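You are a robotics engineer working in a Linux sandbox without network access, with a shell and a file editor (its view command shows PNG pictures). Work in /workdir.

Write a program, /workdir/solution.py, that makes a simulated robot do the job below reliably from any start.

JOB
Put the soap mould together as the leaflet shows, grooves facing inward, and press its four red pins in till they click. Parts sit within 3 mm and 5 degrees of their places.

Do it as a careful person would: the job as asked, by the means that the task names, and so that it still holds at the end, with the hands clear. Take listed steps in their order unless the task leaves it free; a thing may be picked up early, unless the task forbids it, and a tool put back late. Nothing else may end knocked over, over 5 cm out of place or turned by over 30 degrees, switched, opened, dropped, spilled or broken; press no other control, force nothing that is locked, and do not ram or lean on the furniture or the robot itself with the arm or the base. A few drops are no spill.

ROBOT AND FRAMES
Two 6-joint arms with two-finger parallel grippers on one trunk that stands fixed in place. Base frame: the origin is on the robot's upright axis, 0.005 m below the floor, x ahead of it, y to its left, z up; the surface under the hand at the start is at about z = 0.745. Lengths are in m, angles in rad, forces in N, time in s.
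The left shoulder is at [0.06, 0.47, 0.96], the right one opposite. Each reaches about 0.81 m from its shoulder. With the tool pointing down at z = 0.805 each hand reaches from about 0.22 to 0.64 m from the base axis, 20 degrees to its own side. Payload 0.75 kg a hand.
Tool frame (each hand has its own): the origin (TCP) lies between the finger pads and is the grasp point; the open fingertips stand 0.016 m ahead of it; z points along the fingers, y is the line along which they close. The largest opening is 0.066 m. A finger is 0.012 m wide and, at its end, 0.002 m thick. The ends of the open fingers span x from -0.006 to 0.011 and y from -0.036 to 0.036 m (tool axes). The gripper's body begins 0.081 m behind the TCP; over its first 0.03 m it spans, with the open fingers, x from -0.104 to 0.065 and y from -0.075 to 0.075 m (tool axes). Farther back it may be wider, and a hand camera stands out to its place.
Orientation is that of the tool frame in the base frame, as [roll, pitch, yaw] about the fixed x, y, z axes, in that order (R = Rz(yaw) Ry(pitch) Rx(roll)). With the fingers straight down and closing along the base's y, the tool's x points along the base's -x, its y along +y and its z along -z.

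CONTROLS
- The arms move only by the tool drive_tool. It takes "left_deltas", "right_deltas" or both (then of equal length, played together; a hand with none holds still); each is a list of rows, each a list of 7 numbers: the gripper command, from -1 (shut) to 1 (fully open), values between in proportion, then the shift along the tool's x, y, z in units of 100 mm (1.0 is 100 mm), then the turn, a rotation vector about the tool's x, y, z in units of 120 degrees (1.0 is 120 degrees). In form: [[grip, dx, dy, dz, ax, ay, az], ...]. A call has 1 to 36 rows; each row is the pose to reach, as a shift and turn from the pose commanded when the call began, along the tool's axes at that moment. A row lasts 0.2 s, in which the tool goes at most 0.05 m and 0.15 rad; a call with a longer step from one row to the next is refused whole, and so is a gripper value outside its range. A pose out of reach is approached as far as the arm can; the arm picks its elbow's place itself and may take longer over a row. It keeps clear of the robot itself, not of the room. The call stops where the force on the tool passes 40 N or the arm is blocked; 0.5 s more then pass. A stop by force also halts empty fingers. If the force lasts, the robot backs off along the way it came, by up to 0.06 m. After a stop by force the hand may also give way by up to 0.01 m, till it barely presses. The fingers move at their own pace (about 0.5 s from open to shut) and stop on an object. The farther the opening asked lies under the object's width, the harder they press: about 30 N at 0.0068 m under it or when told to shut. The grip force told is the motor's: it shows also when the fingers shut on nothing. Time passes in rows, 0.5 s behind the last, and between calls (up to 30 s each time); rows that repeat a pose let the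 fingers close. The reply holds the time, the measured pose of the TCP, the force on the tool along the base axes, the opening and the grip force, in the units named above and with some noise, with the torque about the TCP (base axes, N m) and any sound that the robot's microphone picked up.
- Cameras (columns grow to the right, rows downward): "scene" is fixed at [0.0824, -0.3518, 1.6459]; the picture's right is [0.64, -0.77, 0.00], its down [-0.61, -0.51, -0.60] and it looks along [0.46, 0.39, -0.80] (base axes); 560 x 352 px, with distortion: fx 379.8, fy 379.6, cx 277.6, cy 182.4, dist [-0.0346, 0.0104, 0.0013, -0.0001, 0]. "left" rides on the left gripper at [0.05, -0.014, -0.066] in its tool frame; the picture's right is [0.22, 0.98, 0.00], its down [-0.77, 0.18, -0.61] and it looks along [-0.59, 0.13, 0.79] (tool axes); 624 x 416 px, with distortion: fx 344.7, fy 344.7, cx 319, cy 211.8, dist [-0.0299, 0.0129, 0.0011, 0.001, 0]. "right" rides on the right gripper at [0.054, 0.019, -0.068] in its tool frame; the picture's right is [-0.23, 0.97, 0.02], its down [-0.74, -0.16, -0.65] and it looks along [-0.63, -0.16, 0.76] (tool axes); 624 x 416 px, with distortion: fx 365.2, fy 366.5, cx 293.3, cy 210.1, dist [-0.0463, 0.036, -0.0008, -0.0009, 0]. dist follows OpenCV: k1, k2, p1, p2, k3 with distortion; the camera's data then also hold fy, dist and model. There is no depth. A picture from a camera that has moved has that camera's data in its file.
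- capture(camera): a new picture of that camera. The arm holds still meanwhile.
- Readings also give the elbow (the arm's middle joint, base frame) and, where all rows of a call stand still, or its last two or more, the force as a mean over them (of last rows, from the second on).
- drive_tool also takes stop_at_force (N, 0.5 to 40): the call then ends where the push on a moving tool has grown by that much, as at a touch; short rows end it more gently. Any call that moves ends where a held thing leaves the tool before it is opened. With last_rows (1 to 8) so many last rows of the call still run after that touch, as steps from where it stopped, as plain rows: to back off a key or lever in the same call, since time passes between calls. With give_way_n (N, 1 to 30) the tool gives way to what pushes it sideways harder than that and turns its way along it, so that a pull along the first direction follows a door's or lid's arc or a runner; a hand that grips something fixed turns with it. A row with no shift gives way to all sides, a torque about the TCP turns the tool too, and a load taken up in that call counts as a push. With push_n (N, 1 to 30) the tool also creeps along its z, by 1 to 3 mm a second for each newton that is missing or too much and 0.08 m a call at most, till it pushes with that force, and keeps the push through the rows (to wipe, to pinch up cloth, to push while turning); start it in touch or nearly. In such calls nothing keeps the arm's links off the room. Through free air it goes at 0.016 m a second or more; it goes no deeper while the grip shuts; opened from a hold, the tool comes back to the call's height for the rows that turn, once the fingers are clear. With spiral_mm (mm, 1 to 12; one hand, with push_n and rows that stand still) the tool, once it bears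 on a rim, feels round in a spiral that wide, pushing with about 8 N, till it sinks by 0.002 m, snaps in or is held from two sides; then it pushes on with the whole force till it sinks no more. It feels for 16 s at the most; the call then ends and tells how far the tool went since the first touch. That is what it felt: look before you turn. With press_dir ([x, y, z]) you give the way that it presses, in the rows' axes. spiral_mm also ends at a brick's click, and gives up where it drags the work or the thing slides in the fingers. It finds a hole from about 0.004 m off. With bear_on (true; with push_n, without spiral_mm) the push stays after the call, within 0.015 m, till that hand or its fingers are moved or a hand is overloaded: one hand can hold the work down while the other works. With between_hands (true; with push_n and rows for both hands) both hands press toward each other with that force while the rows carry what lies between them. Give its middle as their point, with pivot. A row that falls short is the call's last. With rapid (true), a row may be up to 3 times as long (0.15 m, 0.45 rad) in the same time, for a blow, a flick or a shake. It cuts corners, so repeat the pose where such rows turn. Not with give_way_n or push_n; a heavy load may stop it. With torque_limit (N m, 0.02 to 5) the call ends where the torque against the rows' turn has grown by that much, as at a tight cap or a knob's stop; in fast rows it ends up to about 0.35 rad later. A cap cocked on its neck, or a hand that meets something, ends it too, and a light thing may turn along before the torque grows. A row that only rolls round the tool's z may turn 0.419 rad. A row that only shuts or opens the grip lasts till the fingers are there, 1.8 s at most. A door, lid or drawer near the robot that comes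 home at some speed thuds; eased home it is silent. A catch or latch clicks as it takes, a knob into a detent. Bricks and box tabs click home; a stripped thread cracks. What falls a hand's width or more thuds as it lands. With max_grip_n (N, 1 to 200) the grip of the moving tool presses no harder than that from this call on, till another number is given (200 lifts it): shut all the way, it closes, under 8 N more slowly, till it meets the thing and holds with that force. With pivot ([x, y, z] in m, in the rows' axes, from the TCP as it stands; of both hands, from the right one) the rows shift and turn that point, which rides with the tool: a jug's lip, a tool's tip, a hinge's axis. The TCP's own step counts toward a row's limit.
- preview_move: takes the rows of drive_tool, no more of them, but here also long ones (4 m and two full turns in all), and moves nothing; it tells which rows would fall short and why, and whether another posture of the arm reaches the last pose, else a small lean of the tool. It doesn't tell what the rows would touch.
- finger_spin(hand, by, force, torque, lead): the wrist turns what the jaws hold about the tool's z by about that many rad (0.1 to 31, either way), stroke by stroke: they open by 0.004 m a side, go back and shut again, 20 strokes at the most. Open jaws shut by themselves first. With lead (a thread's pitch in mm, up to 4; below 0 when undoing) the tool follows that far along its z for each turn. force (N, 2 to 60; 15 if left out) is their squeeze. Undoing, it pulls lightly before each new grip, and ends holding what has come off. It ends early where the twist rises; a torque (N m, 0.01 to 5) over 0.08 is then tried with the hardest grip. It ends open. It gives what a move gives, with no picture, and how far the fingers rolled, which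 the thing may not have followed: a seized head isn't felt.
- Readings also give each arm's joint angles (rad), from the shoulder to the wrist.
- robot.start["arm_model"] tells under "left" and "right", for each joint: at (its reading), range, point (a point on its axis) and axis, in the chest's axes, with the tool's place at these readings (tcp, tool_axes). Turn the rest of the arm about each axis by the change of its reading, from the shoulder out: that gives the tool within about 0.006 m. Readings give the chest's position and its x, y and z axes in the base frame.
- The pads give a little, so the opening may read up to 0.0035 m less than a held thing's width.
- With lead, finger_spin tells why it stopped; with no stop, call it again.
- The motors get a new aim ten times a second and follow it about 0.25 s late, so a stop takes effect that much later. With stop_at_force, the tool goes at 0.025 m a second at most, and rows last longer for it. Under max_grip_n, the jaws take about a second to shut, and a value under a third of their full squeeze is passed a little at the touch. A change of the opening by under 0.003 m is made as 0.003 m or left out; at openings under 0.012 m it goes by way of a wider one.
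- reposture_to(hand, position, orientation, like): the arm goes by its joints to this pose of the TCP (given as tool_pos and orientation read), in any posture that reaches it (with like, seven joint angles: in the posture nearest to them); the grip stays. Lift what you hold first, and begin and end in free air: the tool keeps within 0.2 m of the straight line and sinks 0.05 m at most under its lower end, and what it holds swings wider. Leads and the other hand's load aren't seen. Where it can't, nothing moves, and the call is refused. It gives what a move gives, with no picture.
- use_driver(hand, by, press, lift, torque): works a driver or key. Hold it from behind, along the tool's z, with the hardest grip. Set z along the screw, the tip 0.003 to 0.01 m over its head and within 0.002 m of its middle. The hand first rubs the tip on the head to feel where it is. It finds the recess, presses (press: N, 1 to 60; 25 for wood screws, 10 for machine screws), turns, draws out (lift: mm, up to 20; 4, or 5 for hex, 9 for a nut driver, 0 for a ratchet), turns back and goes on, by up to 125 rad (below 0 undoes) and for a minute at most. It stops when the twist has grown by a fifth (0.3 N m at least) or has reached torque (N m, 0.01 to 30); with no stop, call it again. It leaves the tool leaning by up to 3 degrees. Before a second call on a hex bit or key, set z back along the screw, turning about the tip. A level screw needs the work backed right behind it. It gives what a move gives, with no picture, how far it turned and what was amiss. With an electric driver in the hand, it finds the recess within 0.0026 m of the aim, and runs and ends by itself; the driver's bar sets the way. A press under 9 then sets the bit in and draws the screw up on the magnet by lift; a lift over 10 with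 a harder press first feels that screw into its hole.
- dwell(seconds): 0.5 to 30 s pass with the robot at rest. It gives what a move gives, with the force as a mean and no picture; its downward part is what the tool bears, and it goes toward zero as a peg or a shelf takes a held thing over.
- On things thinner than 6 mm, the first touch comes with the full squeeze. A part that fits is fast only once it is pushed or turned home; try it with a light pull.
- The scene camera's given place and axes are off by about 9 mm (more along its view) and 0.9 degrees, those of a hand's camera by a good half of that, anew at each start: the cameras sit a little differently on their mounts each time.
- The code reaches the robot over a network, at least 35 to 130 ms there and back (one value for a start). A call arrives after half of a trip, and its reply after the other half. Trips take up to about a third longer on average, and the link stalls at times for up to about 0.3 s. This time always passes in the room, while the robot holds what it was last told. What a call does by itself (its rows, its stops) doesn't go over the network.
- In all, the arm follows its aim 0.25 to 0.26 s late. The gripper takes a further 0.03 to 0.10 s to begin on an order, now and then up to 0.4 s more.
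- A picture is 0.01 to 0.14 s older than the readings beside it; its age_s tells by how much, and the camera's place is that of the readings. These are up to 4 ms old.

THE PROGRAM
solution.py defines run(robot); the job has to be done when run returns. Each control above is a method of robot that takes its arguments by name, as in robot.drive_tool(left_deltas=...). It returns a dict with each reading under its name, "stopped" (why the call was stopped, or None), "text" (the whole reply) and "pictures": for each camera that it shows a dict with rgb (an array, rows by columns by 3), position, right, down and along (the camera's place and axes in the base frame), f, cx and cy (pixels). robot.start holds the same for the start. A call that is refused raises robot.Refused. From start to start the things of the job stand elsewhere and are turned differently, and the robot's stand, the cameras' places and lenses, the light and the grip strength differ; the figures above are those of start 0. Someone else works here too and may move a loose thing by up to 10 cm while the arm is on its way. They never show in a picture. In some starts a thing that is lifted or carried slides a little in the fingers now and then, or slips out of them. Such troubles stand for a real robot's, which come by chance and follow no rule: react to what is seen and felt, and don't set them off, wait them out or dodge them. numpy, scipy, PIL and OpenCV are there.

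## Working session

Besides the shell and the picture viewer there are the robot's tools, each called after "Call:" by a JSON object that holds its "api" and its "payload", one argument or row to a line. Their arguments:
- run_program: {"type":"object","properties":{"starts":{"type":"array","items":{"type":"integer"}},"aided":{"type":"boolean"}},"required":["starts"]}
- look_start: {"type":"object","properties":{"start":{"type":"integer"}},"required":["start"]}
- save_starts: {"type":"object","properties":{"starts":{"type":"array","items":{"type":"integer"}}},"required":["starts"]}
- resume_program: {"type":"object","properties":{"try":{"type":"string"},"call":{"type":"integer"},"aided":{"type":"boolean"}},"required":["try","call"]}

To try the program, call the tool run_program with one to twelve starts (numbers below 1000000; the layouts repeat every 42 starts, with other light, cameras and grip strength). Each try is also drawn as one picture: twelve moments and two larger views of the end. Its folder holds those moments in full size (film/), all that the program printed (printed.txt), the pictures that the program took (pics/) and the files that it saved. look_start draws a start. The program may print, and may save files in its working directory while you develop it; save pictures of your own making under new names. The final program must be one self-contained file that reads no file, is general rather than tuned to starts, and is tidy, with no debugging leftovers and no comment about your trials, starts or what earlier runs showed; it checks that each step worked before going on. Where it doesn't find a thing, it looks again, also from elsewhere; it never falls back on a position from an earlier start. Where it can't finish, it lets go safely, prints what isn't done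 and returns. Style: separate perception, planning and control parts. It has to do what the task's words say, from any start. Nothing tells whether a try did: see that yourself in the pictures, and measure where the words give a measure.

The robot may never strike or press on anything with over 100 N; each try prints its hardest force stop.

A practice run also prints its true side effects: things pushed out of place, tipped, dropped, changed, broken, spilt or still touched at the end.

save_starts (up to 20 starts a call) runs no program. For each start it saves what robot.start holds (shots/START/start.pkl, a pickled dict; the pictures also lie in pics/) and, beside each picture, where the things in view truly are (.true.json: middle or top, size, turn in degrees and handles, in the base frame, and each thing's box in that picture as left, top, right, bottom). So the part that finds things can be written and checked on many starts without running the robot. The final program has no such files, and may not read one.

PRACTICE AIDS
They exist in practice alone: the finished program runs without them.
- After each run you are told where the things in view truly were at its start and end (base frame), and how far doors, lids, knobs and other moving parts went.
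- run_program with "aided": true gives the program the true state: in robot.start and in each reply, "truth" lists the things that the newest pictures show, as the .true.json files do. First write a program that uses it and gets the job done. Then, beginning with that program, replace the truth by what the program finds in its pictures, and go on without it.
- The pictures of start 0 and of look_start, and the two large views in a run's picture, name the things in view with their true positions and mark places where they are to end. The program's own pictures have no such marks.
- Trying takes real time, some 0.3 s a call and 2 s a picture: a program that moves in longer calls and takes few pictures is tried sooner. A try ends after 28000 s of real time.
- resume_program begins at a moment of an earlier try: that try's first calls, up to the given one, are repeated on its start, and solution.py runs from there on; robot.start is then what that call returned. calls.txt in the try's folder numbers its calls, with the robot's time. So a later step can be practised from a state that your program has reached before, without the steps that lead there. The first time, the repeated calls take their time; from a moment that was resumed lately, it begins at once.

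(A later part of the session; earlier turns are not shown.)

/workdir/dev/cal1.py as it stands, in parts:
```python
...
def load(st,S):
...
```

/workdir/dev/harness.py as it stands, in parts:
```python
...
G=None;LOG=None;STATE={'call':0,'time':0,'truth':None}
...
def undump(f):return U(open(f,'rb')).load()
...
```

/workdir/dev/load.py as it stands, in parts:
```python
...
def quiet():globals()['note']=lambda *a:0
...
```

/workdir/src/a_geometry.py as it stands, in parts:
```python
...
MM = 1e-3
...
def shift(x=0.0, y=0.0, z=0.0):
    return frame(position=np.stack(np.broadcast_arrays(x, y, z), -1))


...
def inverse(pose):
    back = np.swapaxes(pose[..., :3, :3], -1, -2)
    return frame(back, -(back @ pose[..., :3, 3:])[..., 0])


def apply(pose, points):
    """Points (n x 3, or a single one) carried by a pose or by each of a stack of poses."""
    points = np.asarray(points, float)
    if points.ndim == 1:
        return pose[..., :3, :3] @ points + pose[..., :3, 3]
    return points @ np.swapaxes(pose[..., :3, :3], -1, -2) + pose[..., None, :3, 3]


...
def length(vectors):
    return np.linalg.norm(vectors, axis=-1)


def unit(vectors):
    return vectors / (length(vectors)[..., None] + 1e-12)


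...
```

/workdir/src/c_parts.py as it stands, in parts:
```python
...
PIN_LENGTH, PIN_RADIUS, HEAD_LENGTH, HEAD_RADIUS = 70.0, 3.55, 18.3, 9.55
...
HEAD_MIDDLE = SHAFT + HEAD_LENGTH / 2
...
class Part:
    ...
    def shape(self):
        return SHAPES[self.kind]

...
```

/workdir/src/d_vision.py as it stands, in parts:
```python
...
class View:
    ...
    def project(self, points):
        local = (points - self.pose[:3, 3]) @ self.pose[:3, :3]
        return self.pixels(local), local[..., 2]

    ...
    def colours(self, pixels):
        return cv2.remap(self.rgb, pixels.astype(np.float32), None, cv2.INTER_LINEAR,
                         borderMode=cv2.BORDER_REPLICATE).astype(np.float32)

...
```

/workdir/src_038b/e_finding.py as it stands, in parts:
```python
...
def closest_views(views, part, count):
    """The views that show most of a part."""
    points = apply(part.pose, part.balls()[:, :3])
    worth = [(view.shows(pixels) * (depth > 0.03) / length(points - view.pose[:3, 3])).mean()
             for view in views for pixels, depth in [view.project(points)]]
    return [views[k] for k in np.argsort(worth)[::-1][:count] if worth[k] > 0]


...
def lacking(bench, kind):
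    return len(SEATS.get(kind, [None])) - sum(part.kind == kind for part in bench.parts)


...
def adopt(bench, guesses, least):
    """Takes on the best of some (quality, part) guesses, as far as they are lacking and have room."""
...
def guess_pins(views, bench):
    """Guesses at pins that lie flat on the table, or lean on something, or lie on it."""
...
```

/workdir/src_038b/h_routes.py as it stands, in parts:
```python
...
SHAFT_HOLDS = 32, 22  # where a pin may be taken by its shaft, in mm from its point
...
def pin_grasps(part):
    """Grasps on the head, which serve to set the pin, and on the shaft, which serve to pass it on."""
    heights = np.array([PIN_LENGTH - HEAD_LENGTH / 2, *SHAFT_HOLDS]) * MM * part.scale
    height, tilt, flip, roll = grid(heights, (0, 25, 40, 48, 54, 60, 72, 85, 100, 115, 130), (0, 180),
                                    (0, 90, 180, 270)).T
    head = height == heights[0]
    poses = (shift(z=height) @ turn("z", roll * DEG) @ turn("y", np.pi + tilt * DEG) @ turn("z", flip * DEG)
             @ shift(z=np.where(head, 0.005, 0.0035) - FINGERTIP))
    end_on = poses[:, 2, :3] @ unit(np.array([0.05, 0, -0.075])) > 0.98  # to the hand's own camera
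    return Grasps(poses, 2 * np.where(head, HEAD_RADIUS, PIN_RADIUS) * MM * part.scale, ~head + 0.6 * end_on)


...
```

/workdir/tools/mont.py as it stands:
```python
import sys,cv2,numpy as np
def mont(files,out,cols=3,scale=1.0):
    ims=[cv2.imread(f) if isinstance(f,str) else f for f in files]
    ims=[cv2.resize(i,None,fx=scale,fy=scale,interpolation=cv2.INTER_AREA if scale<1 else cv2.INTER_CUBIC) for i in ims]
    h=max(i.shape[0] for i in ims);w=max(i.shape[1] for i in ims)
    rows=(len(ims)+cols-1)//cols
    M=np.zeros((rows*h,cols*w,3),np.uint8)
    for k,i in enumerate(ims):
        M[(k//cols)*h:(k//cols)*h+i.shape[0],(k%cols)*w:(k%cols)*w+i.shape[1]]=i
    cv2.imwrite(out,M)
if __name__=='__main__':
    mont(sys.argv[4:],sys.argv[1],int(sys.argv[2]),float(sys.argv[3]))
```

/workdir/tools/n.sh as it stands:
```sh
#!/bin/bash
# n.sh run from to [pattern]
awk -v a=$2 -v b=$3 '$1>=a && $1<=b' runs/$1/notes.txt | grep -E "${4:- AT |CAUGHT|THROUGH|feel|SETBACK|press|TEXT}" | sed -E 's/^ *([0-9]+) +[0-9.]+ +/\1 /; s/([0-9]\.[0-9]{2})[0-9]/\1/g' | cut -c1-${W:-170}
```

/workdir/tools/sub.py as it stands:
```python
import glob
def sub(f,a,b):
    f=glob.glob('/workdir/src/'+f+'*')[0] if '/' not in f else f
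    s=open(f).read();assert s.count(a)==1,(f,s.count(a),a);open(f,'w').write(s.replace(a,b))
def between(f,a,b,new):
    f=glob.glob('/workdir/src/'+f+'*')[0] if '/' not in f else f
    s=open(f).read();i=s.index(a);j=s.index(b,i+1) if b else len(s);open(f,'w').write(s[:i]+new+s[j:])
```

View /workdir/tmp/a.png

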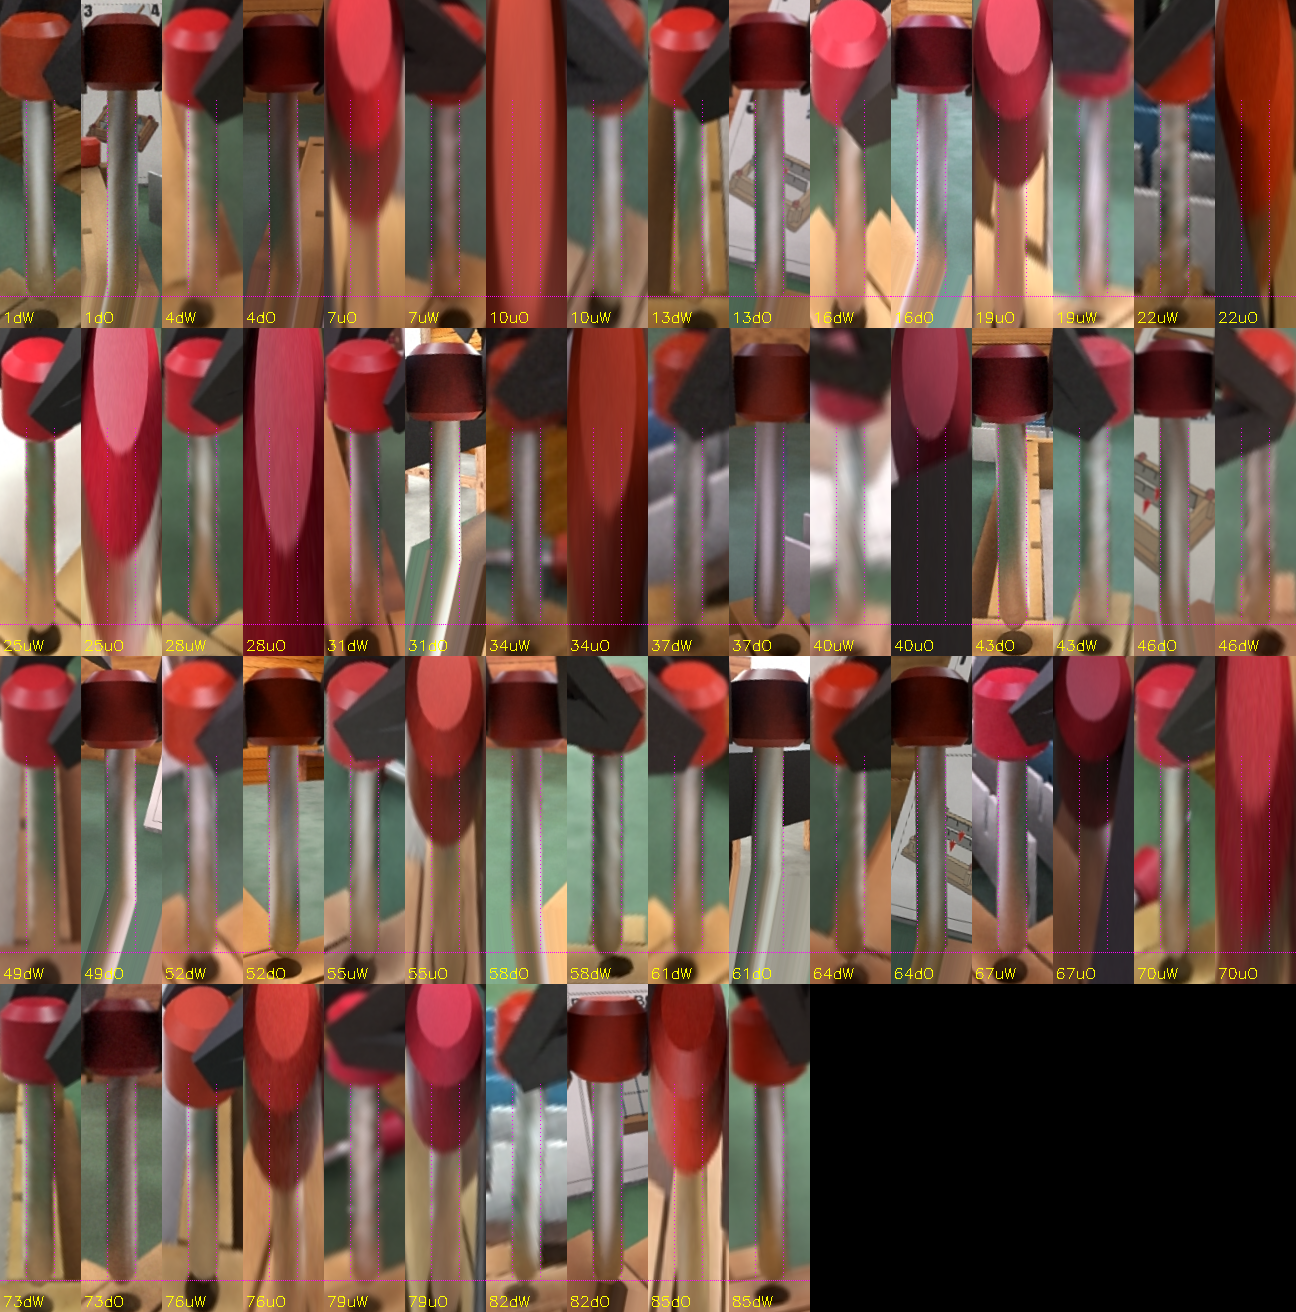

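```bash
cd /workdir && sed -n 226,440p src/e_*.py; cat dev/stockpic.py
```

```text
def slot_lean(part):
    """How far a part may lean because it stands loosely in the holder."""
    return 0.15 * ("divider" in part.kind and part.pose[2, 2] > 0.9)


def in_holder(part):
    return slot_lean(part) > 0 and not part.askew


def lacking(bench, kind):
    return len(SEATS.get(kind, [None])) - sum(part.kind == kind for part in bench.parts)


def has_room(guess, other):
    """Whether a part can be where it is guessed to be, given a thing that is known."""
    if other.kind == "leaflet":  # its foot looks like a leaning bar
        return not guess.askew or other.distance(guess.middle) > 0.015
    crosswise = guess.askew and abs(guess.pose[:3, 0] @ other.pose[:3, 0]) < 0.5
    if other.kind == "holder" or other.seat is not None and crosswise and guess.quality > 0.6:
        return True  # slots and notches let them into each other
    return guess.gap_to(other) > -min(0.6 * guess.size.min(), 0.003 if guess.askew else 0.005)


def adopt(bench, guesses, least):
    """Takes on the best of some (quality, part) guesses, as far as they are lacking and have room."""
    note("guesses", guesses[0][1].kind if guesses else "", np.sort([q for q, _ in guesses])[::-1][:12] * 100)  #DBG
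    for quality, part in sorted(guesses, key=lambda guess: -guess[0]):
        part.quality = quality
        if quality > least and lacking(bench, part.kind):
            if all(has_room(part, other) for other in bench.resting):
                bench.parts.append(part)


def bar_template(size_x, size_y):
    def template(mean):
        flanks = [mean(size_x, 0.004, y=sign * (size_y / 2 + 0.004)) for sign in (-1, 1)]
        ends = [mean(0.016, size_y, x=sign * (size_x / 2 + 0.012)) for sign in (-1, 1)]
        return mean(size_x, 0.8 * size_y) - 0.4 * sum(flanks) - 0.1 * sum(ends)

    return template


def guess_bars(views, bench, kind, floor=0.0, rolls=(0,)):
    """Guesses at walls, dividers or the block, resting on a floor and rolled about their length."""
    scale, shape = bench.base.scale, SHAPES[kind]
    centring = shift(z=-shape.high[2] * scale / 2)
    size_x, size_y, size_z = np.abs(apply(turn("x", rolls[0]), shape.high - shape.low)) * scale
    flips, rolls = grid((0, np.pi) if "wall" in kind else [0], rolls).T
    attitudes = shift(z=-size_z / 2) @ turn("z", flips) @ turn("x", rolls) @ centring
    top, guesses = TopView(bench.table + floor + size_z, 0.002), []
    layer = top.likeness(views, shape.material) * top.vacant(bench)
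    layer *= bench.base.distance(top.points - [0, 0, size_z - 0.004]) > 0.003
    layer[~top.on_table(bench)] = 0.5  # so that the table's border doesn't pass for a bar
    yaws = np.arange(0, 180, 1.5) * DEG
    for score, pose in top.scan(layer, bar_template(size_x, size_y), yaws, lacking(bench, kind) + 6):
        rough = Part(kind, pose @ attitudes[0], scale)
        near = closest_views(views, rough, 5)
        twists = sliding_twists(pose, span(0.016, 0.002), span(0.003, 0.001), span(0.021, 0.007),
                                slot_lean(rough))
        for slide in (0, -0.03, 0.03) if score > 0.15 and near else ():
            parts = [Part(kind, each, scale) for each in pose @ shift(slide) @ attitudes]
            qualities = [try_pose(near, [part], bench.parts, part_spread(part), twists) for part in parts]
            guesses += zip(qualities, parts)
            if max(qualities) > 0.6:
                break
    return guesses


def guess_attitudes(views, bench, kind, middle):
    """(quality, bar) pairs for a bar that lies about a level pose, sloping a little and rolled anyhow."""
    scale = bench.base.scale
    centring = shift(z=-SHAPES[kind].high[2] * scale / 2)
    near = closest_views(views, Part(kind, middle @ centring, scale), 5)
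    steps = grid(span(0.016, 0.008), span(0.012, 0.003), span(0.012, 0.004),
                 [0], span(0.2, 0.05), span(0.05, 0.025))
    twists = (steps.reshape(-1, 3) @ middle[:3, :3].T).reshape(-1, 6)

    def attempt(pose, twists):
        part = Part(kind, pose @ centring, scale, askew=True)
        try_pose(near, [part], bench.parts, part_spread(part), twists)
        slides = np.outer(span(0.018, 0.0015), np.r_[part.pose[:3, 0], 0, 0, 0])
        return try_pose(near, [part], bench.parts, part_spread(part), slides) - 0.05, part

    rough = [attempt(middle @ turn("x", roll), twists) for roll in np.arange(0, 180, 20) * DEG if near]
    halves = inverse(centring) @ turn("z", [0, 0, np.pi, np.pi]) @ turn("x", [0, np.pi, 0, np.pi])
    best = sorted(rough, key=lambda guess: guess[0])[-2:]
    return [attempt(pose, None) for _, part in best for pose in part.pose @ halves]


def guess_fallen(views, bench, kind):
    """Guesses at a wall or divider that lies on other things or leans on them."""
    shape, spots, guesses = SHAPES[kind], [], []
    alike = [part for part in bench.resting if part.shape.material == shape.material]
    images = {view: view.likeness(shape.material) ** 2 * (1 - 0.6 * view.cover(alike)) for view in views}
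    for height in np.arange(0.003, 0.07, 0.008):
        top = TopView(bench.table + height, 0.003)
        layer = top.blend(views, images.get, 0.3) * top.vacant(bench) * top.on_table(bench)
        for width in (0.01, 0.036):
            spots += top.scan(layer, bar_template(2 * shape.high[0], width), np.arange(0, 180, 3) * DEG, 4)
    for _, middle in distinct(spots, 8, 0.02):
        guesses += guess_attitudes(views, bench, kind, middle)
    return guesses


def part_spread(part):
    """How unsure the pose of a part is that has just been found, or was left alone for a while."""
    if part.kind == "pin":
        lying = abs(part.pose[2, 2] - PIN_SLOPE) < 0.02
        return flat_spread(0.004, 0.15, 0.3 * MM if lying else 1 * MM, 0.004 if lying else 0.05)
    if part.askew:
        return spread(0.003, 0.08)
    lean = np.r_[0, 0, 0, part.pose[:3, 0]] * slot_lean(part) / 3
    tilt = 0.01 if "divider" in part.kind else 0.002
    return flat_spread(0.003, 0.02, 0.3 * MM, tilt) + np.outer(lean, lean)


def find_heads(views, bench, heights, count):
    """The reddest small spots at some heights over the table."""
    tops, heads = [TopView(bench.table + height, 0.004) for height in heights], []
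    layers = [top.likeness(views, "red") for top in tops]
    redness = np.array([(cv2.GaussianBlur(layer, (0, 0), 1.3) - cv2.GaussianBlur(layer, (0, 0), 5))
                        * top.vacant(bench) * top.on_table(bench) for top, layer in zip(tops, layers)])
    points = np.array([top.points for top in tops])
    while len(heads) < count and redness.max() > 0.2:
        heads.append(points.reshape(-1, 3)[redness.argmax()])
        apart = points - heads[-1]
        redness[length(apart[..., :2]) < 0.016 + 0.3 * np.abs(apart[..., 2])] = 0
    return heads


def guess_shafts(views, bench, head, slopes):
    """(quality, pin) pairs for a head, with the shaft in the directions that fit best."""
    scale = bench.base.scale
    to_point = shift(z=(HEAD_LENGTH / 2 - PIN_LENGTH) * MM * scale)
    pins = [Part("pin", shift(*head) @ turn("z", yaw) @ turn("y", np.pi / 2 - slope) @ to_point, scale)
            for yaw, slope in grid(np.arange(0, 360, 8) * DEG, slopes)]
    near = closest_views(views, pins[0], 4)
    pins.sort(key=lambda pin: -edge_mark(near, pin))
    doubt = spread(0.003, 0.1) if len(slopes) > 1 else part_spread(pins[0])
    return [(try_pose(near, [pin], bench.parts, doubt) - 0.05 * (len(slopes) > 1), pin) for pin in pins[:3]]


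def guess_pins(views, bench):
    """Guesses at pins that lie flat on the table, or lean on something, or lie on it."""
    count, guesses = lacking(bench, "pin"), []
    for head in find_heads(views, bench, [HEAD_RADIUS * MM * bench.base.scale], 2 * count):
        guesses += guess_shafts(views, bench, head, [PIN_SLOPE])
    for head in find_heads(views, bench, np.arange(10, 80, 10) * MM, 2 * count):
        steepest = np.arcsin(min((head[2] - bench.table) / (PIN_LENGTH - HEAD_LENGTH / 2) / MM, 1))
        if steepest > 0.25:
            guesses += guess_shafts(views, bench, head, np.linspace(0, steepest, int(steepest / 0.3) + 2))
    return guesses


def edge_mark(views, part, scene=()):
    """A quick rating of how well a part's outline lies near edges in the pictures."""
    traces = trace_all(views, [part], scene, 4)
    return sum(trace.match(2.5)[1].sum() for trace in traces) / (sum(t.weight.sum() for t in traces) + 30)


def place_holder(views, bench):
    """The holder, which stands crosswise under the middles of the upright dividers, if there are any."""
    dividers = [part for part in bench.loose if "divider" in part.kind and part.pose[2, 2] > 0.9]
    if not dividers:
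        return []
    x, y, _ = np.mean([part.middle for part in dividers], 0)
    pose = shift(x, y, bench.table) @ turn("z", yaw_of(dividers[0].pose) + np.pi / 2)
    holders = [Part("holder", pose @ shift(slide), bench.base.scale)
               for slide in span(0.014 * (6 - len(dividers)), 0.014)]
    return [max(holders, key=lambda holder: edge_mark(closest_views(views, holder, 4), holder, dividers))]


def colour_misfit(masks, part):
    """How badly a bar agrees with where views show its colour: it should do so up to its ends, not beyond."""
    x, _, z = part.size
    levels = z * np.array([1] if in_holder(part) else [0.2, 0.5, 0.8])  # there, its faces lie in shadow
    inside = apply(part.pose, grid(span(0.45 * x, 0.09 * x), [0], levels))
    beyond = apply(part.pose, grid((-x / 2 - 0.02, x / 2 + 0.02), [0], [levels.mean()]))
    alike = shown = 1e-3
    for view in closest_views(list(masks), part, 6):
        pixels = view.project(np.r_[inside, beyond])[0]
        mask = cv2.remap(masks[view], np.float32([pixels]), None, cv2.INTER_NEAREST)[0]
        alike, shown = alike + mask * view.shows(pixels), shown + view.shows(pixels)
    return 0.5 * (1 - alike[:-2].sum() / shown[:-2].sum()) + 0.2 * (alike / (shown + 0.1))[-2:].max() ** 3


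def find_bars(views, bench, kinds, floor):
    """Finds the bars of some kinds: those that stand on a floor and, if any are in doubt, those that fell."""
    known, guesses = list(bench.parts), []
    masks = {kind: {view: cv2.dilate(np.uint8(view.likeness(SHAPES[kind].material) > 0.15), np.ones((3, 3)))
                    for view in views} for kind in kinds}
    searches = (lambda kind: guess_bars(views, bench, kind, floor),
                lambda kind: guess_bars(views, bench, kind, rolls=(np.pi / 2, -np.pi / 2)),
                lambda kind: guess_fallen(views, bench, kind) if lacking(bench, kind) else [])
    for search in searches:
        if any(lacking(bench, kind) for kind in kinds):
            guesses += [(quality + 0.08 + 0.1 * in_holder(part) - colour_misfit(masks[kind], part), part)
                        for kind in kinds for quality, part in search(kind) if quality > 0.3]
            bench.parts = list(known)
            adopt(bench, guesses, 0.52)
    adopt(bench, guesses, 0.33)


def find_stock(views, bench):
    """Finds all the loose things anew."""
    bench.parts = [part for part in bench.parts if part not in bench.loose]
    review_mould(views, bench)
    find_bars(views, bench, ("long wall", "short wall"), 0)
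    find_bars(views, bench, ("long divider", "short divider"), HOLDER_FLOOR * MM)
    bench.parts += place_holder(views, bench)
    adopt(bench, guess_bars(views, bench, "block", rolls=(0, np.pi / 2, -np.pi / 2)), 0.35)
    adopt(bench, guess_pins(views, bench), 0.3)
# stockpic.py kind run:call ... : closest views of what was found of a kind after a stock
exec(open('/workdir/dev/load.py').read())
kind=sys.argv[1].replace('_',' ');ims=[]
for a in sys.argv[2:]:
    d,c=a.split(':');c=int(c)
    views,_=undump(f'runs/{d}/k_{c:04d}_stock.pkl');B=undump(sorted(glob.glob(f'runs/{d}/ck_{c:04d}_*'))[0]).bench
    ps=[p for p in B.loose if p.kind==kind]
    for p in ps:print(a,(p.middle*1e3).round(),'up',p.pose[2,:3],'q %.2f'%p.quality,p.askew)
    ref=min(ps,key=lambda p:p.pose[2,2]-p.askew) if ps and not os.environ.get('H') else [p for p in B.parts if p.kind=='holder'][0]
    for v in closest_views(views,ref,3):
        im=draw(v,ps,B.parts,1);u,w=v.project(ref.middle)[0].astype(int);u=np.clip(u-160,0,304);w=np.clip(w-130,0,156)
        ims.append(im[w:w+260,u:u+320])
mont(ims,'/workdir/tmp/a.png',3,1.3)
```

```bash
cd /workdir && cat src/k_*.py
```

```text
# ==================================================================================================
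# The job
# ==================================================================================================

NOMINAL_TABLE = 0.745
MOST_STEPS, MOST_SETBACKS = 150, 8  # in all, and in a row
MISHAPS = Setback, ValueError, LookupError, cv2.error  # the latter from a fit with nothing to go on
SURVEYS = (((0.28, 0.02), (0.34, 0.24), (0.56, 0.22), (0.47, 0.35), (0.6, 0.44), (0.38, 0.46)),
           ((0.36, 0.08), (0.22, 0.16), (0.26, 0.38), (0.5, 0.56), (0.7, 0.5), (0.68, 0.3), (0.45, 0.2)))


class Job:
    def __init__(self, robot):
        self.driver = Driver(robot)
        self.bench = Bench(self.driver.arms, NOMINAL_TABLE)
        self.skills = Skills(self.driver, self.bench)
        self.skills.job = self  #DBG
        self.router = None
        self.agenda = [self.get_bearings, self.take_stock, self.draw_base_near]  # to do before going on
        self.reviewed = False  # whether the mould has been looked over since it was last touched

    def locate_base(self):
        bench, views = self.bench, [self.driver.capture()]
        for arm in bench.arms:
            self.skills.go(arm, arm.rest)
        base = None if bench.setbacks else find_base(views + [self.driver.capture()], bench.table)
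        for x, y in np.roll([(0.46, 0.06), (0.46, -0.06), (0.46, 0.2), (0.46, -0.2), (0.36, 0.01)],
                            -bench.setbacks, 0):
            if base is None:
                arm = bench.arms[int(y < 0)]
                base = find_base([self.skills.look(arm, np.array([x, y, bench.table]), 0.42)], bench.table)
                self.skills.go(arm, arm.rest)
        if base is None:
            raise Setback("the mould's base is not to be seen")
        bench.base = base

    def get_bearings(self):
        """Finds the base, and calibrates both arms on it."""
        bench, views = self.bench, []
        for arm in bench.arms:
            arm.set_errors(0 * arm.errors)
        self.locate_base()
        for arm in bench.arms:
            for posture in plan_calibration(bench, arm, 11):
                self.skills.go(arm, posture)
                views.append(self.driver.capture(arm))
            self.skills.go(arm, arm.rest)
        views = calibrate(bench.arms, bench.base, views)
        if min(sum(view.arm is arm for view in views) for arm in bench.arms) < 8 - bench.setbacks:
            raise Setback("the pictures of the base disagree")
        for arm in bench.arms:
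            arm.tint = find_tint([view for view in views if view.arm is arm], bench.base)
        keep("calibrated", views, bench)  #DBG
        bench.table, bench.homes["base"] = bench.base.pose[2, 3], Part("base", bench.base.pose, 1)
        bench.parts = [bench.base, find_leaflet(views + [self.driver.capture()], bench)]

    def look_at_mould(self, count=2):
        """Finds the mould anew in at least so many views, and gives them."""
        bench, views = self.bench, []
        for distance, arm in itertools.product((0.3, 0.36, 0.44), bench.arms):
            if not arm.load:
                views.append(self.skills.look(arm, bench.base.middle, distance, views))
                if len(views) >= count and find_mould(views, bench):
                    return views
        raise Setback("the mould is not to be found")

    def take_stock(self, views=()):
        """Looks over the table for the loose things, and again from elsewhere if any are lacking."""
        bench, views = self.bench, list(views)
        for targets in SURVEYS:
            for arm, sign in zip(bench.arms, (1, -1)):
                for target in np.c_[np.multiply(targets, [1, sign]), [bench.table] * len(targets)]:
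                    if not len(bench.outline) or bench.inset(target) > -0.03:
                        views.append(self.skills.look(arm, target, 0.35))
                self.skills.go(arm, arm.rest)
            keep("stock", views, bench)  #DBG
            bench.outline = find_outline(views, bench)
            bench.fence = find_fence(bench.outline)
            find_stock(views, bench)
            note("STOCK", len(bench.parts), [kind for kind in SEATS if lacking(bench, kind)])  #DBG
            sure = all(part.quality > GOOD for part in bench.loose)
            if sure and not any(lacking(bench, kind) for kind in (*SEATS, "block")):
                break

    def draw_base_near(self):
        for _ in range(3):
            if plan := plan_draw(self.bench):
                self.skills.draw_base(*plan)
                self.look_at_mould()

    def review(self):
        views = self.look_at_mould(4)
        keep("review", views, self.bench)  #DBG
        review_mould(views, self.bench)
        self.reviewed = True

    def recover(self):
        """Gets the hands clear after a setback, and looks at things anew."""
        bench = self.bench
        self.get_clear()
        views = self.look_at_mould()
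        if any(arm.load for arm in bench.arms):
            review_mould(views, bench)
        else:
            self.take_stock(views)

    def get_clear(self):
        bench = self.bench
        for arm in bench.arms:
            if arm.load and arm.opening < EMPTY_OPENING:
                bench.parts.remove(arm.load)
                arm.load = None
        for arm in bench.arms:
            if bench.clearance(*arm.balls(loaded=True)) < ELBOW_ROOM / 2:
                self.skills.rise(arm)

    def advance(self):
        """Takes the next step toward filling one of the seats whose turn it is."""
        bench, skills, self.reviewed = self.bench, self.skills, False
        kinds, indices = zip(*bench.due_seats)
        for arm in bench.arms:
            if arm.load and arm.load.kind != kinds[0]:
                return skills.put_down(arm, plan_lay_aside(bench, arm))
        for part in bench.mould[1:]:
            if not part.checked and not any(arm.load for arm in bench.arms):
                return skills.press_home(part) if part.kind == "pin" else skills.coax_home(part)
        if kinds[0] == "pin" and not any(arm.load for arm in bench.arms) and (plan := plan_slide(bench)):
            return skills.slide(*plan)
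        if not self.router or self.router.sample.kind != kinds[0]:
            self.router = Router(bench, kinds[0])
        step = self.router.next_step(indices)
        note("ROUTE", harness.rdesc(step))  #DBG
        if step.action == "pick":
            skills.pick(step.arm, step.part, step.target)
        elif step.action == "hand over":
            skills.hand_over(step.arm, step.target)
        elif step.action == "put down":
            skills.put_down(step.arm, step.target)
        else:
            Fitting(skills, step.arm, step.target).perform()

    def work(self):
        bench, fewest = self.bench, len(self.bench.open_seats)
        for _ in range(MOST_STEPS):
            if 14 - len(bench.open_seats) >= harness.STOP: return  #DBG
            if bench.setbacks >= MOST_SETBACKS or self.reviewed and not bench.open_seats:
                break
            try:
                if self.agenda:
                    self.agenda[0]()
                    self.agenda.pop(0)
                elif bench.open_seats:
                    self.advance()
                else:
                    self.review()
                checkpoint(self, f"step{14 - len(bench.open_seats)}")  #DBG
            except MISHAPS as setback:
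                if not isinstance(setback, Setback): note("CRASH", harness.traceback.format_exc())  #DBG
                print(f"Setback: {setback}.")
                note("SETBACK", setback)  #DBG
                bench.setbacks += 1
                for arm in bench.arms:
                    arm.failures += 1
                if bench.parts and self.recover not in self.agenda:
                    self.agenda.insert(0, self.recover)
                checkpoint(self, "setback")  #DBG
            if len(bench.open_seats) < fewest:
                bench.setbacks, fewest = 0, len(bench.open_seats)
        self.finish()

    def finish(self):
        """Lays down what is still held, takes the hands away and tells how the job stands."""
        bench = self.bench
        for arm in bench.arms * 3:
            with suppress(*MISHAPS):
                self.get_clear()
                if arm.load:
                    self.skills.put_down(arm, plan_lay_aside(bench, arm))
        for arm in bench.arms:
            with suppress(*MISHAPS):
                self.skills.go(arm, arm.rest)
        undone = [kind for kind, _ in bench.open_seats]
        undone += [part.kind for part in bench.parts if part.checked and not bench.sits(part)]
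        for kind in SEATS:
            if kind in undone:
                print(f"Not done: {undone.count(kind)} of the {kind}s are not in place.")
        if not undone:
            print("The mould is put together and its pins are pressed home.")
        note("FINISH", undone)  #DBG


def run(robot):
    Job(robot).work()
```

```bash
cd /workdir && export OPENBLAS_NUM_THREADS=1 && cat > tmp/e.py <<'E'
exec(open('tools/sub.py').read())
sub('e_','shift(z=(HEAD_LENGTH / 2 - PIN_LENGTH) * MM * scale)','shift(z=-HEAD_MIDDLE * MM * scale)')
sub('e_','/ (PIN_LENGTH - HEAD_LENGTH / 2) / MM','/ HEAD_MIDDLE / MM')
sub('h_','[PIN_LENGTH - HEAD_LENGTH / 2, *SHAFT_HOLDS]','[HEAD_MIDDLE, *SHAFT_HOLDS]')
E
python tmp/e.py; cat > tmp/t8.py <<'E'
# pin finding on saved surveys: old against new edge rating
exec(open('/workdir/dev/load.py').read());quiet();cv2.setNumThreads(1)
New=Trace;G=dict(globals());exec(open('src_038b/d_vision.py').read(),G);Old=G['Trace']
for f in sorted(glob.glob('runs/03[68]_*/k_*_stock.pkl'))[int(sys.argv[1])::2]:
    ck=glob.glob(f.replace('/k_','/ck_').replace('stock.pkl','*'))
    if not ck:continue
    views,_=undump(f);B=undump(ck[0]).bench;keepp=[p for p in B.parts if p.kind!='pin' or p.seat is not None];res=[]
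    for Trace in (Old,New):
        B.parts=list(keepp)
        if not lacking(B,'pin'):break
        g=guess_pins(views,B);adopt(B,g,0.3);ps=[p for p in B.loose if p.kind=='pin']
        false=max([q for q,p in g if min(length(p.top-o.top) for o in ps)>.03]+[0]) if ps else 0
        res.append((ps,false))
    if not res:continue
    (a,fa),(b,fb)=res
    d=[min(length(p.pose[:3,3]-o.pose[:3,3]) for o in a)/MM for p in b]
    print(f[5:-10],np.array([p.quality for p in a]),'%.2f'%fa,np.array([p.quality for p in b]),'%.2f'%fb,np.round(d,1))
E
python tmp/t8.py 0 > tmp/o0 & python tmp/t8.py 1 > tmp/o1; wait; sort tmp/o0 tmp/o1
```

```text
036_start20/k_0079 [0.61 0.6  0.55 0.54] 0.18 [0.68 0.67 0.67 0.66] 0.24 [7.7 1.2 0.7 2.5]
036_start21/k_0079 [0.66 0.61 0.59 0.58] 0.27 [0.72 0.66 0.61 0.6 ] 0.30 [2.8 0.5 0.9 2.4]
036_start22/k_0080 [0.6  0.6  0.59 0.48] 0.15 [0.65 0.63 0.62 0.53] 0.29 [0.1 0.3 0.2 0.8]
036_start23/k_0079 [0.62 0.6  0.57 0.55] 0.09 [0.64 0.63 0.62 0.59] 0.12 [2.6 3.6 4.2 3.6]
036_start23/k_0202 [0.67 0.63 0.63 0.62] 0.31 [0.71 0.69 0.65 0.63] 0.33 [3.1 2.7 0.6 3.8]
036_start24/k_0079 [0.66 0.63 0.61 0.6 ] 0.20 [0.7  0.7  0.69 0.63] 0.24 [0.2 0.3 0.5 0.3]
036_start24/k_0143 [0.65 0.64 0.61 0.6 ] 0.00 [0.7  0.68 0.62 0.61] 0.00 [3.9 0.3 1.8 1. ]
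036_start24/k_0502 [0.63 0.61 0.57] 0.21 [0.71 0.64 0.63] 0.21 [0.3 2.  1.3]
036_start24/k_0540 [0.64 0.6  0.58] 0.29 [0.69 0.64 0.63] 0.29 [0.6 0.2 3. ]
036_start24/k_0719 [0.59] 0.13 [0.67] 0.17 [1.2]
036_start24/k_0758 [0.6] 0.13 [0.67] 0.26 [0.9]
036_start24/k_0796 [0.57] 0.16 [0.65] 0.16 [0.3]
036_start25/k_0079 [0.63 0.62 0.58 0.47] 0.00 [0.69 0.67 0.64 0.6 ] 0.00 [0.4 0.3 0.4 4.8]
036_start25/k_0578 [0.61] 0.11 [0.68] 0.31 [5.4]
036_start26/k_0079 [0.66 0.65 0.64 0.62] 0.00 [0.71 0.68 0.67 0.67] 0.00 [0.5 0.1 3.4 1.4]
036_start26/k_0180 [0.65 0.64 0.64 0.61] 0.17 [0.69 0.68 0.68 0.65] 0.24 [3.8 0.7 1.1 0.8]
036_start26/k_0480 [0.7  0.68 0.63] 0.04 [0.69 0.68 0.66] 0.07 [0.5 1.3 1.3]
036_start27/k_0105 [0.62 0.62 0.6  0.58] 0.43 [0.72 0.68 0.66 0.63] 0.43 [2.4 0.2 1.8 0.2]
036_start28/k_0080 [0.56 0.51 0.51 0.5 ] 0.00 [0.66 0.6  0.54 0.54] 0.00 [0.3 3.  2.1 7. ]
036_start28/k_0118 [0.62 0.6  0.6  0.56] 0.15 [0.69 0.64 0.63 0.61] 0.21 [0.7 2.8 4.2 1.7]
036_start28/k_0205 [0.63 0.62 0.61 0.59] 0.22 [0.69 0.66 0.64 0.64] 0.35 [0.5 4.6 0.1 3.3]
036_start28/k_0401 [0.63 0.61 0.61 0.58] 0.00 [0.71 0.68 0.67 0.6 ] 0.00 [2.4 0.2 3.3 3. ]
036_start29/k_0079 [0.61 0.56 0.54 0.52] 0.34 [0.64 0.63 0.6  0.59] 0.27 [2.6 3.4 2.  0.4]
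036_start29/k_0165 [0.6  0.58 0.56 0.54] 0.24 [0.69 0.63 0.63 0.62] 0.27 [1.9 2.7 3.3 2.3]
036_start29/k_0466 [0.63 0.61 0.6  0.57] 0.25 [0.65 0.64 0.63 0.63] 0.25 [0.7 0.3 0.2 3.5]
036_start30/k_0079 [0.67 0.64 0.61 0.61] 0.21 [0.69 0.67 0.63 0.62] 0.21 [0.5 1.3 3.6 0.6]
036_start31/k_0112 [0.67 0.64 0.61 0.6 ] 0.20 [0.73 0.69 0.66 0.64] 0.27 [0.4 1.  0.2 0.9]
038_start146/k_0079 [0.65 0.59 0.59 0.58] 0.38 [0.72 0.68 0.67 0.63] 0.39 [0.5 3.5 1.9 0.7]
038_start147/k_0082 [0.66 0.64 0.63 0.58] 0.24 [0.72 0.67 0.66 0.61] 0.29 [0.1 0.1 2.1 2.4]
038_start148/k_0108 [0.64 0.62 0.61 0.57] 0.00 [0.69 0.68 0.67 0.65] 0.00 [1.8 0.5 3.  0.3]
038_start149/k_0079 [0.67 0.65 0.57 0.53] 0.19 [0.69 0.65 0.63 0.59] 0.26 [3.6 1.1 0.2 5.5]
038_start149/k_0556 [0.61] 0.21 [0.65] 0.21 [2.3]
038_start150/k_0080 [0.64 0.62 0.62 0.54] 0.17 [0.69 0.69 0.66 0.57] 0.19 [0.9 0.2 0.  6.5]
038_start150/k_0155 [0.67 0.65 0.64 0.63] 0.18 [0.72 0.68 0.64 0.63] 0.23 [0.1 0.5 0.6 1.6]
038_start150/k_0243 [0.63 0.62 0.6  0.55] 0.00 [0.68 0.67 0.66 0.58] 0.17 [0.3 2.8 3.6 0.4]
038_start150/k_0438 [0.67 0.64 0.61] 0.00 [0.7  0.69 0.62] 0.00 [0.1 0.1 0.2]
038_start150/k_0502 [0.67 0.64 0.62] 0.00 [0.73 0.69 0.63] 0.00 [0.1 0.2 3.5]
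038_start150/k_0558 [0.64 0.64 0.63] 0.00 [0.71 0.69 0.55] 0.00 [0.1 0.  3.1]
038_start150/k_0612 [0.67 0.66 0.64] 0.07 [0.71 0.7  0.68] 0.08 [0.6 0.4 0.1]
038_start150/k_0666 [0.67 0.63 0.6 ] 0.00 [0.69 0.68 0.6 ] 0.00 [0.3 0.7 2.9]
038_start150/k_0724 [0.68 0.64 0.58] 0.18 [0.69 0.66 0.59] 0.19 [1.  3.8 1.9]
038_start150/k_0787 [0.66 0.66 0.65] 0.10 [0.69 0.67 0.59] 0.11 [0.9 3.9 2.9]
038_start151/k_0082 [0.62 0.61 0.58 0.58] 0.17 [0.69 0.64 0.64 0.61] 0.21 [0.3 0.1 0.3 0.5]
038_start152/k_0079 [0.66 0.64 0.62 0.58] 0.15 [0.7  0.66 0.65 0.58] 0.21 [0.3 0.4 0.5 1.9]
038_start152/k_0185 [0.69 0.65 0.63 0.58] 0.25 [0.7  0.67 0.62 0.58] 0.25 [4.  0.5 3.8 3.8]
038_start152/k_0464 [0.65 0.62 0.6  0.56] 0.22 [0.67 0.66 0.64 0.61] 0.23 [0.9 0.5 0.6 0.1]
038_start152/k_0530 [0.66 0.63 0.61 0.61] 0.00 [0.67 0.66 0.65 0.63] 0.00 [0.4 1.2 0.1 0.3]
038_start153/k_0081 [0.62 0.62 0.59 0.57] 0.56 [0.7  0.67 0.67 0.63] 0.57 [2.7 0.3 0.4 3.4]
038_start154/k_0140 [0.66 0.64 0.58 0.54] 0.24 [0.69 0.67 0.64 0.62] 0.25 [1.4 5.  3.3 0. ]
038_start155/k_0080 [0.62 0.57 0.52 0.5 ] 0.00 [0.63 0.59 0.59 0.58] 0.00 [0.2 0.1 5.2 5.9]
038_start156/k_0132 [0.69 0.64 0.63 0.61] 0.41 [0.74 0.67 0.66 0.62] 0.41 [0.2 0.7 3.  2.3]
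038_start156/k_0782 [0.72 0.65 0.63] 0.33 [0.72 0.72 0.68] 0.35 [0.  3.2 0.6]
038_start157/k_0079 [0.7  0.65 0.63 0.5 ] 0.25 [0.73 0.7  0.69 0.6 ] 0.31 [4.7 2.8 0.2 2.7]
```

```bash
cd /workdir && export OPENBLAS_NUM_THREADS=1 && cat > tmp/t9.py <<'E'
exec(open('/workdir/dev/load.py').read());quiet();cv2.setNumThreads(1)
ims=[]
for f in ['036_start20/k_0079','036_start23/k_0079','036_start28/k_0080','038_start149/k_0079','038_start150/k_0787','038_start152/k_0185','038_start155/k_0080','038_start157/k_0079']:
    f='runs/'+f+'_stock.pkl'
    ck=glob.glob(f.replace('/k_','/ck_').replace('stock.pkl','*'))
    views,_=undump(f);B=undump(ck[0]).bench;B.parts=[p for p in B.parts if p.kind!='pin' or p.seat is not None]
    adopt(B,guess_pins(views,B),0.3)
    for part in [p for p in B.loose if p.kind=='pin']:
      for v in closest_views(views,part,2):
        eye=apply(inverse(part.pose),v.pose[:3,3]);a=np.cross([0,0,1],unit(eye*[1,1,0]))
        g=np.arange(-10,10.01,.25)[None,:,None]*a+np.arange(74,-8,-.25)[:,None,None]*np.array([0,0,1.])
        px=v.project(apply(part.pose,g.reshape(-1,3)*MM*part.scale))[0].reshape(g.shape[0],-1,2)
        im=np.uint8(v.colours(px))[:,:,::-1].copy()
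        for x in(-3.55,3.55):im[100:296:4,int(40+x*4+.5)]=(255,0,255)
        im[296,::2]=(255,0,255);ims.append(im)
mont(ims[:64],'/workdir/tmp/a.png',16,1.0)
E
python tmp/t9.py
```

```text
(no output)
```

View /workdir/tmp/a.png

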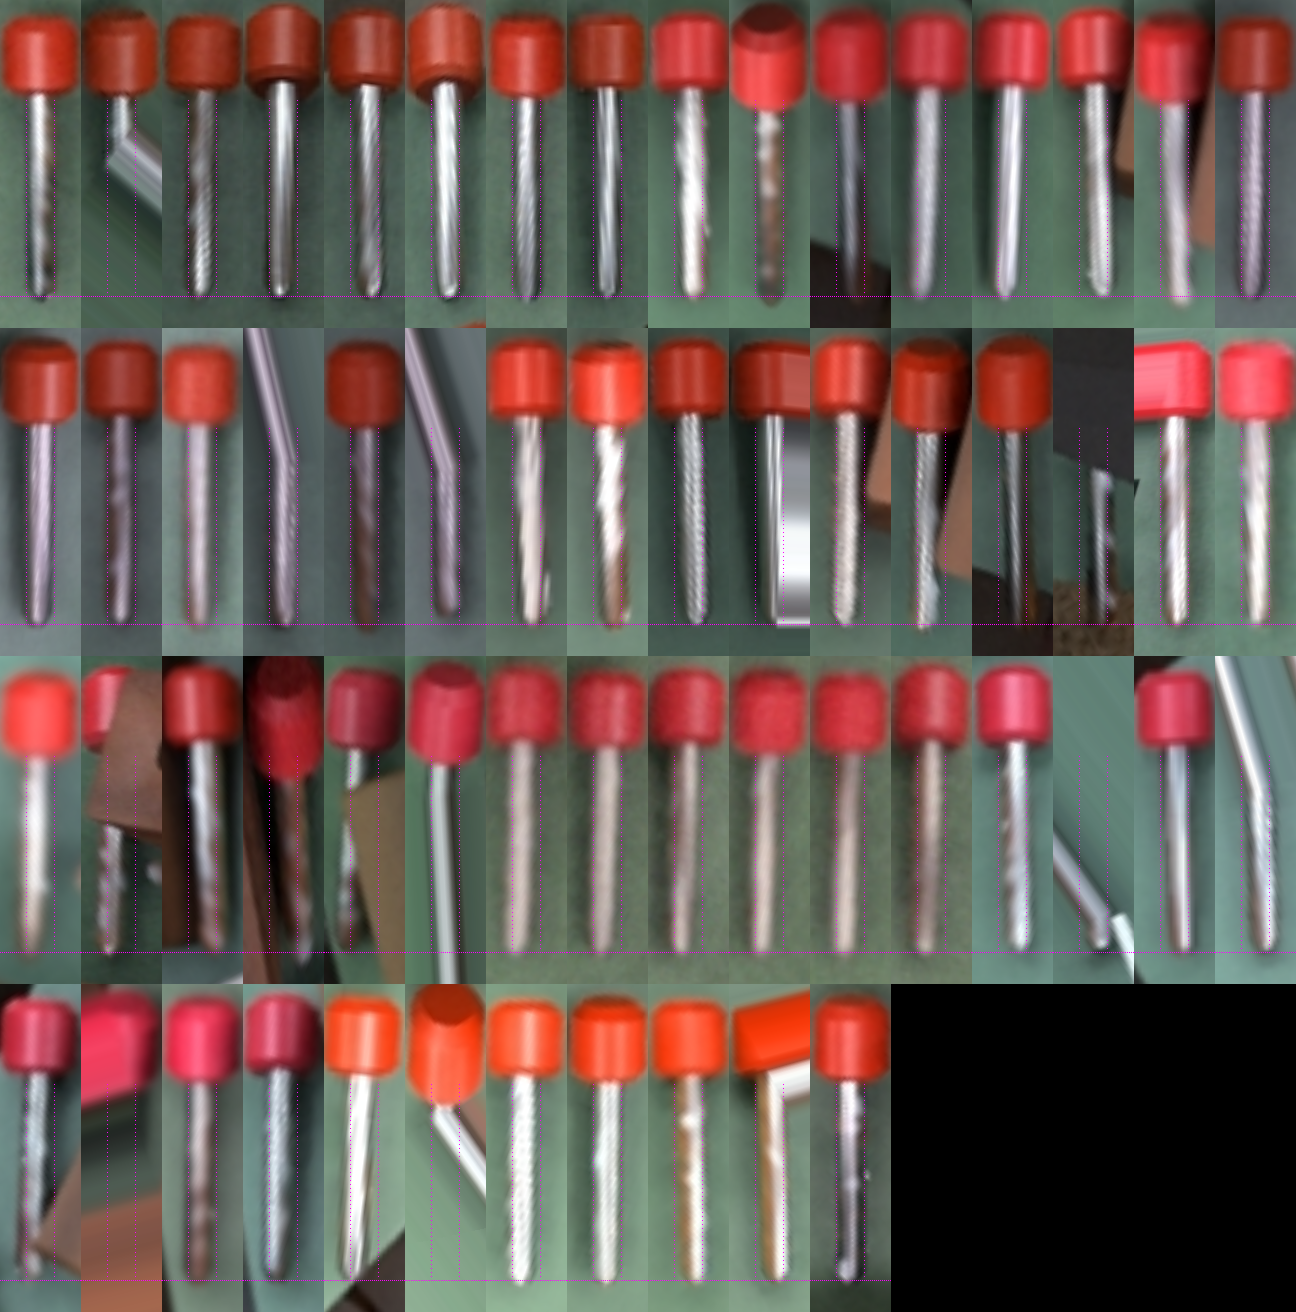

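```bash
cd /workdir && W=170 tools/n.sh 038_start146 524 538; echo; W=170 tools/n.sh 038_start146 712 724; echo;  W=170 tools/n.sh 038_start152 426 439; echo;  W=170 tools/n.sh 038_start152 494 506; echo;  W=170 tools/n.sh 038_start152 846 858; cat dev/met.py
```

```text
524 press 14 13.02 [0.4 2.7 9.5] [3.6 -5.9 16.8]
525 press 14 17.22 [1.0 1.8 8.2] [4.4 -6.5 21.2]
526 TEXT None ['heard: snap']
526 press 17 15.30 [1.4 1.9 2.4] [7.3 -10.3 19.9]
535 TEXT stopped in row 4 (left hand): the force on the tool changed by as much as was asked; the commanded pose now lies on the row's line, as far along as the tool got 

722 SETBACK the left hand met something

437 TEXT stopped in row 4 (right hand): the force on the tool changed by as much as was asked; the commanded pose now lies on the row's line, as far along as the tool got
437 SETBACK the right hand met something

504 SETBACK the short wall does not drop home

857 SETBACK the long divider does not sit in its place
# met.py run:call:side ... : what the hand was near at a setback
exec(open('/workdir/dev/load.py').read())
quiet()
for a in sys.argv[1:]:
    d,call,side=a.split(':');call=int(call)
    B=undump(glob.glob(f'runs/{d}/ck_{call:04d}*')[0]).bench;arm=B.arms[side=='R']
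    for c,n,kw,r in records('runs/'+d):
        if call-1<=c<=call and n!='capture':
            arm.joints=read_joints(r,arm.side);op=r[arm.side+'_opening'];T=arm.tool()
            pts=apply(T,finger_points(op,FINGER_LEVELS).reshape(-1,3));C,R=arm.balls()
            print(d,c,'op',op,'tip %.1f'%((lowest_tip(T,op)-B.table)/MM),T[:3,2],r[arm.side+'_ft_force'],[(p.kind,round(float(p.distance(pts).min()/MM),1)) for p in B.parts if p.distance(pts).min()<0.012],'body',[(p.kind,round(float((p.distance(C[12:])-R[12:]).min()/MM),1)) for p in B.parts if (p.distance(C[12:])-R[12:]).min()<0.015])
```

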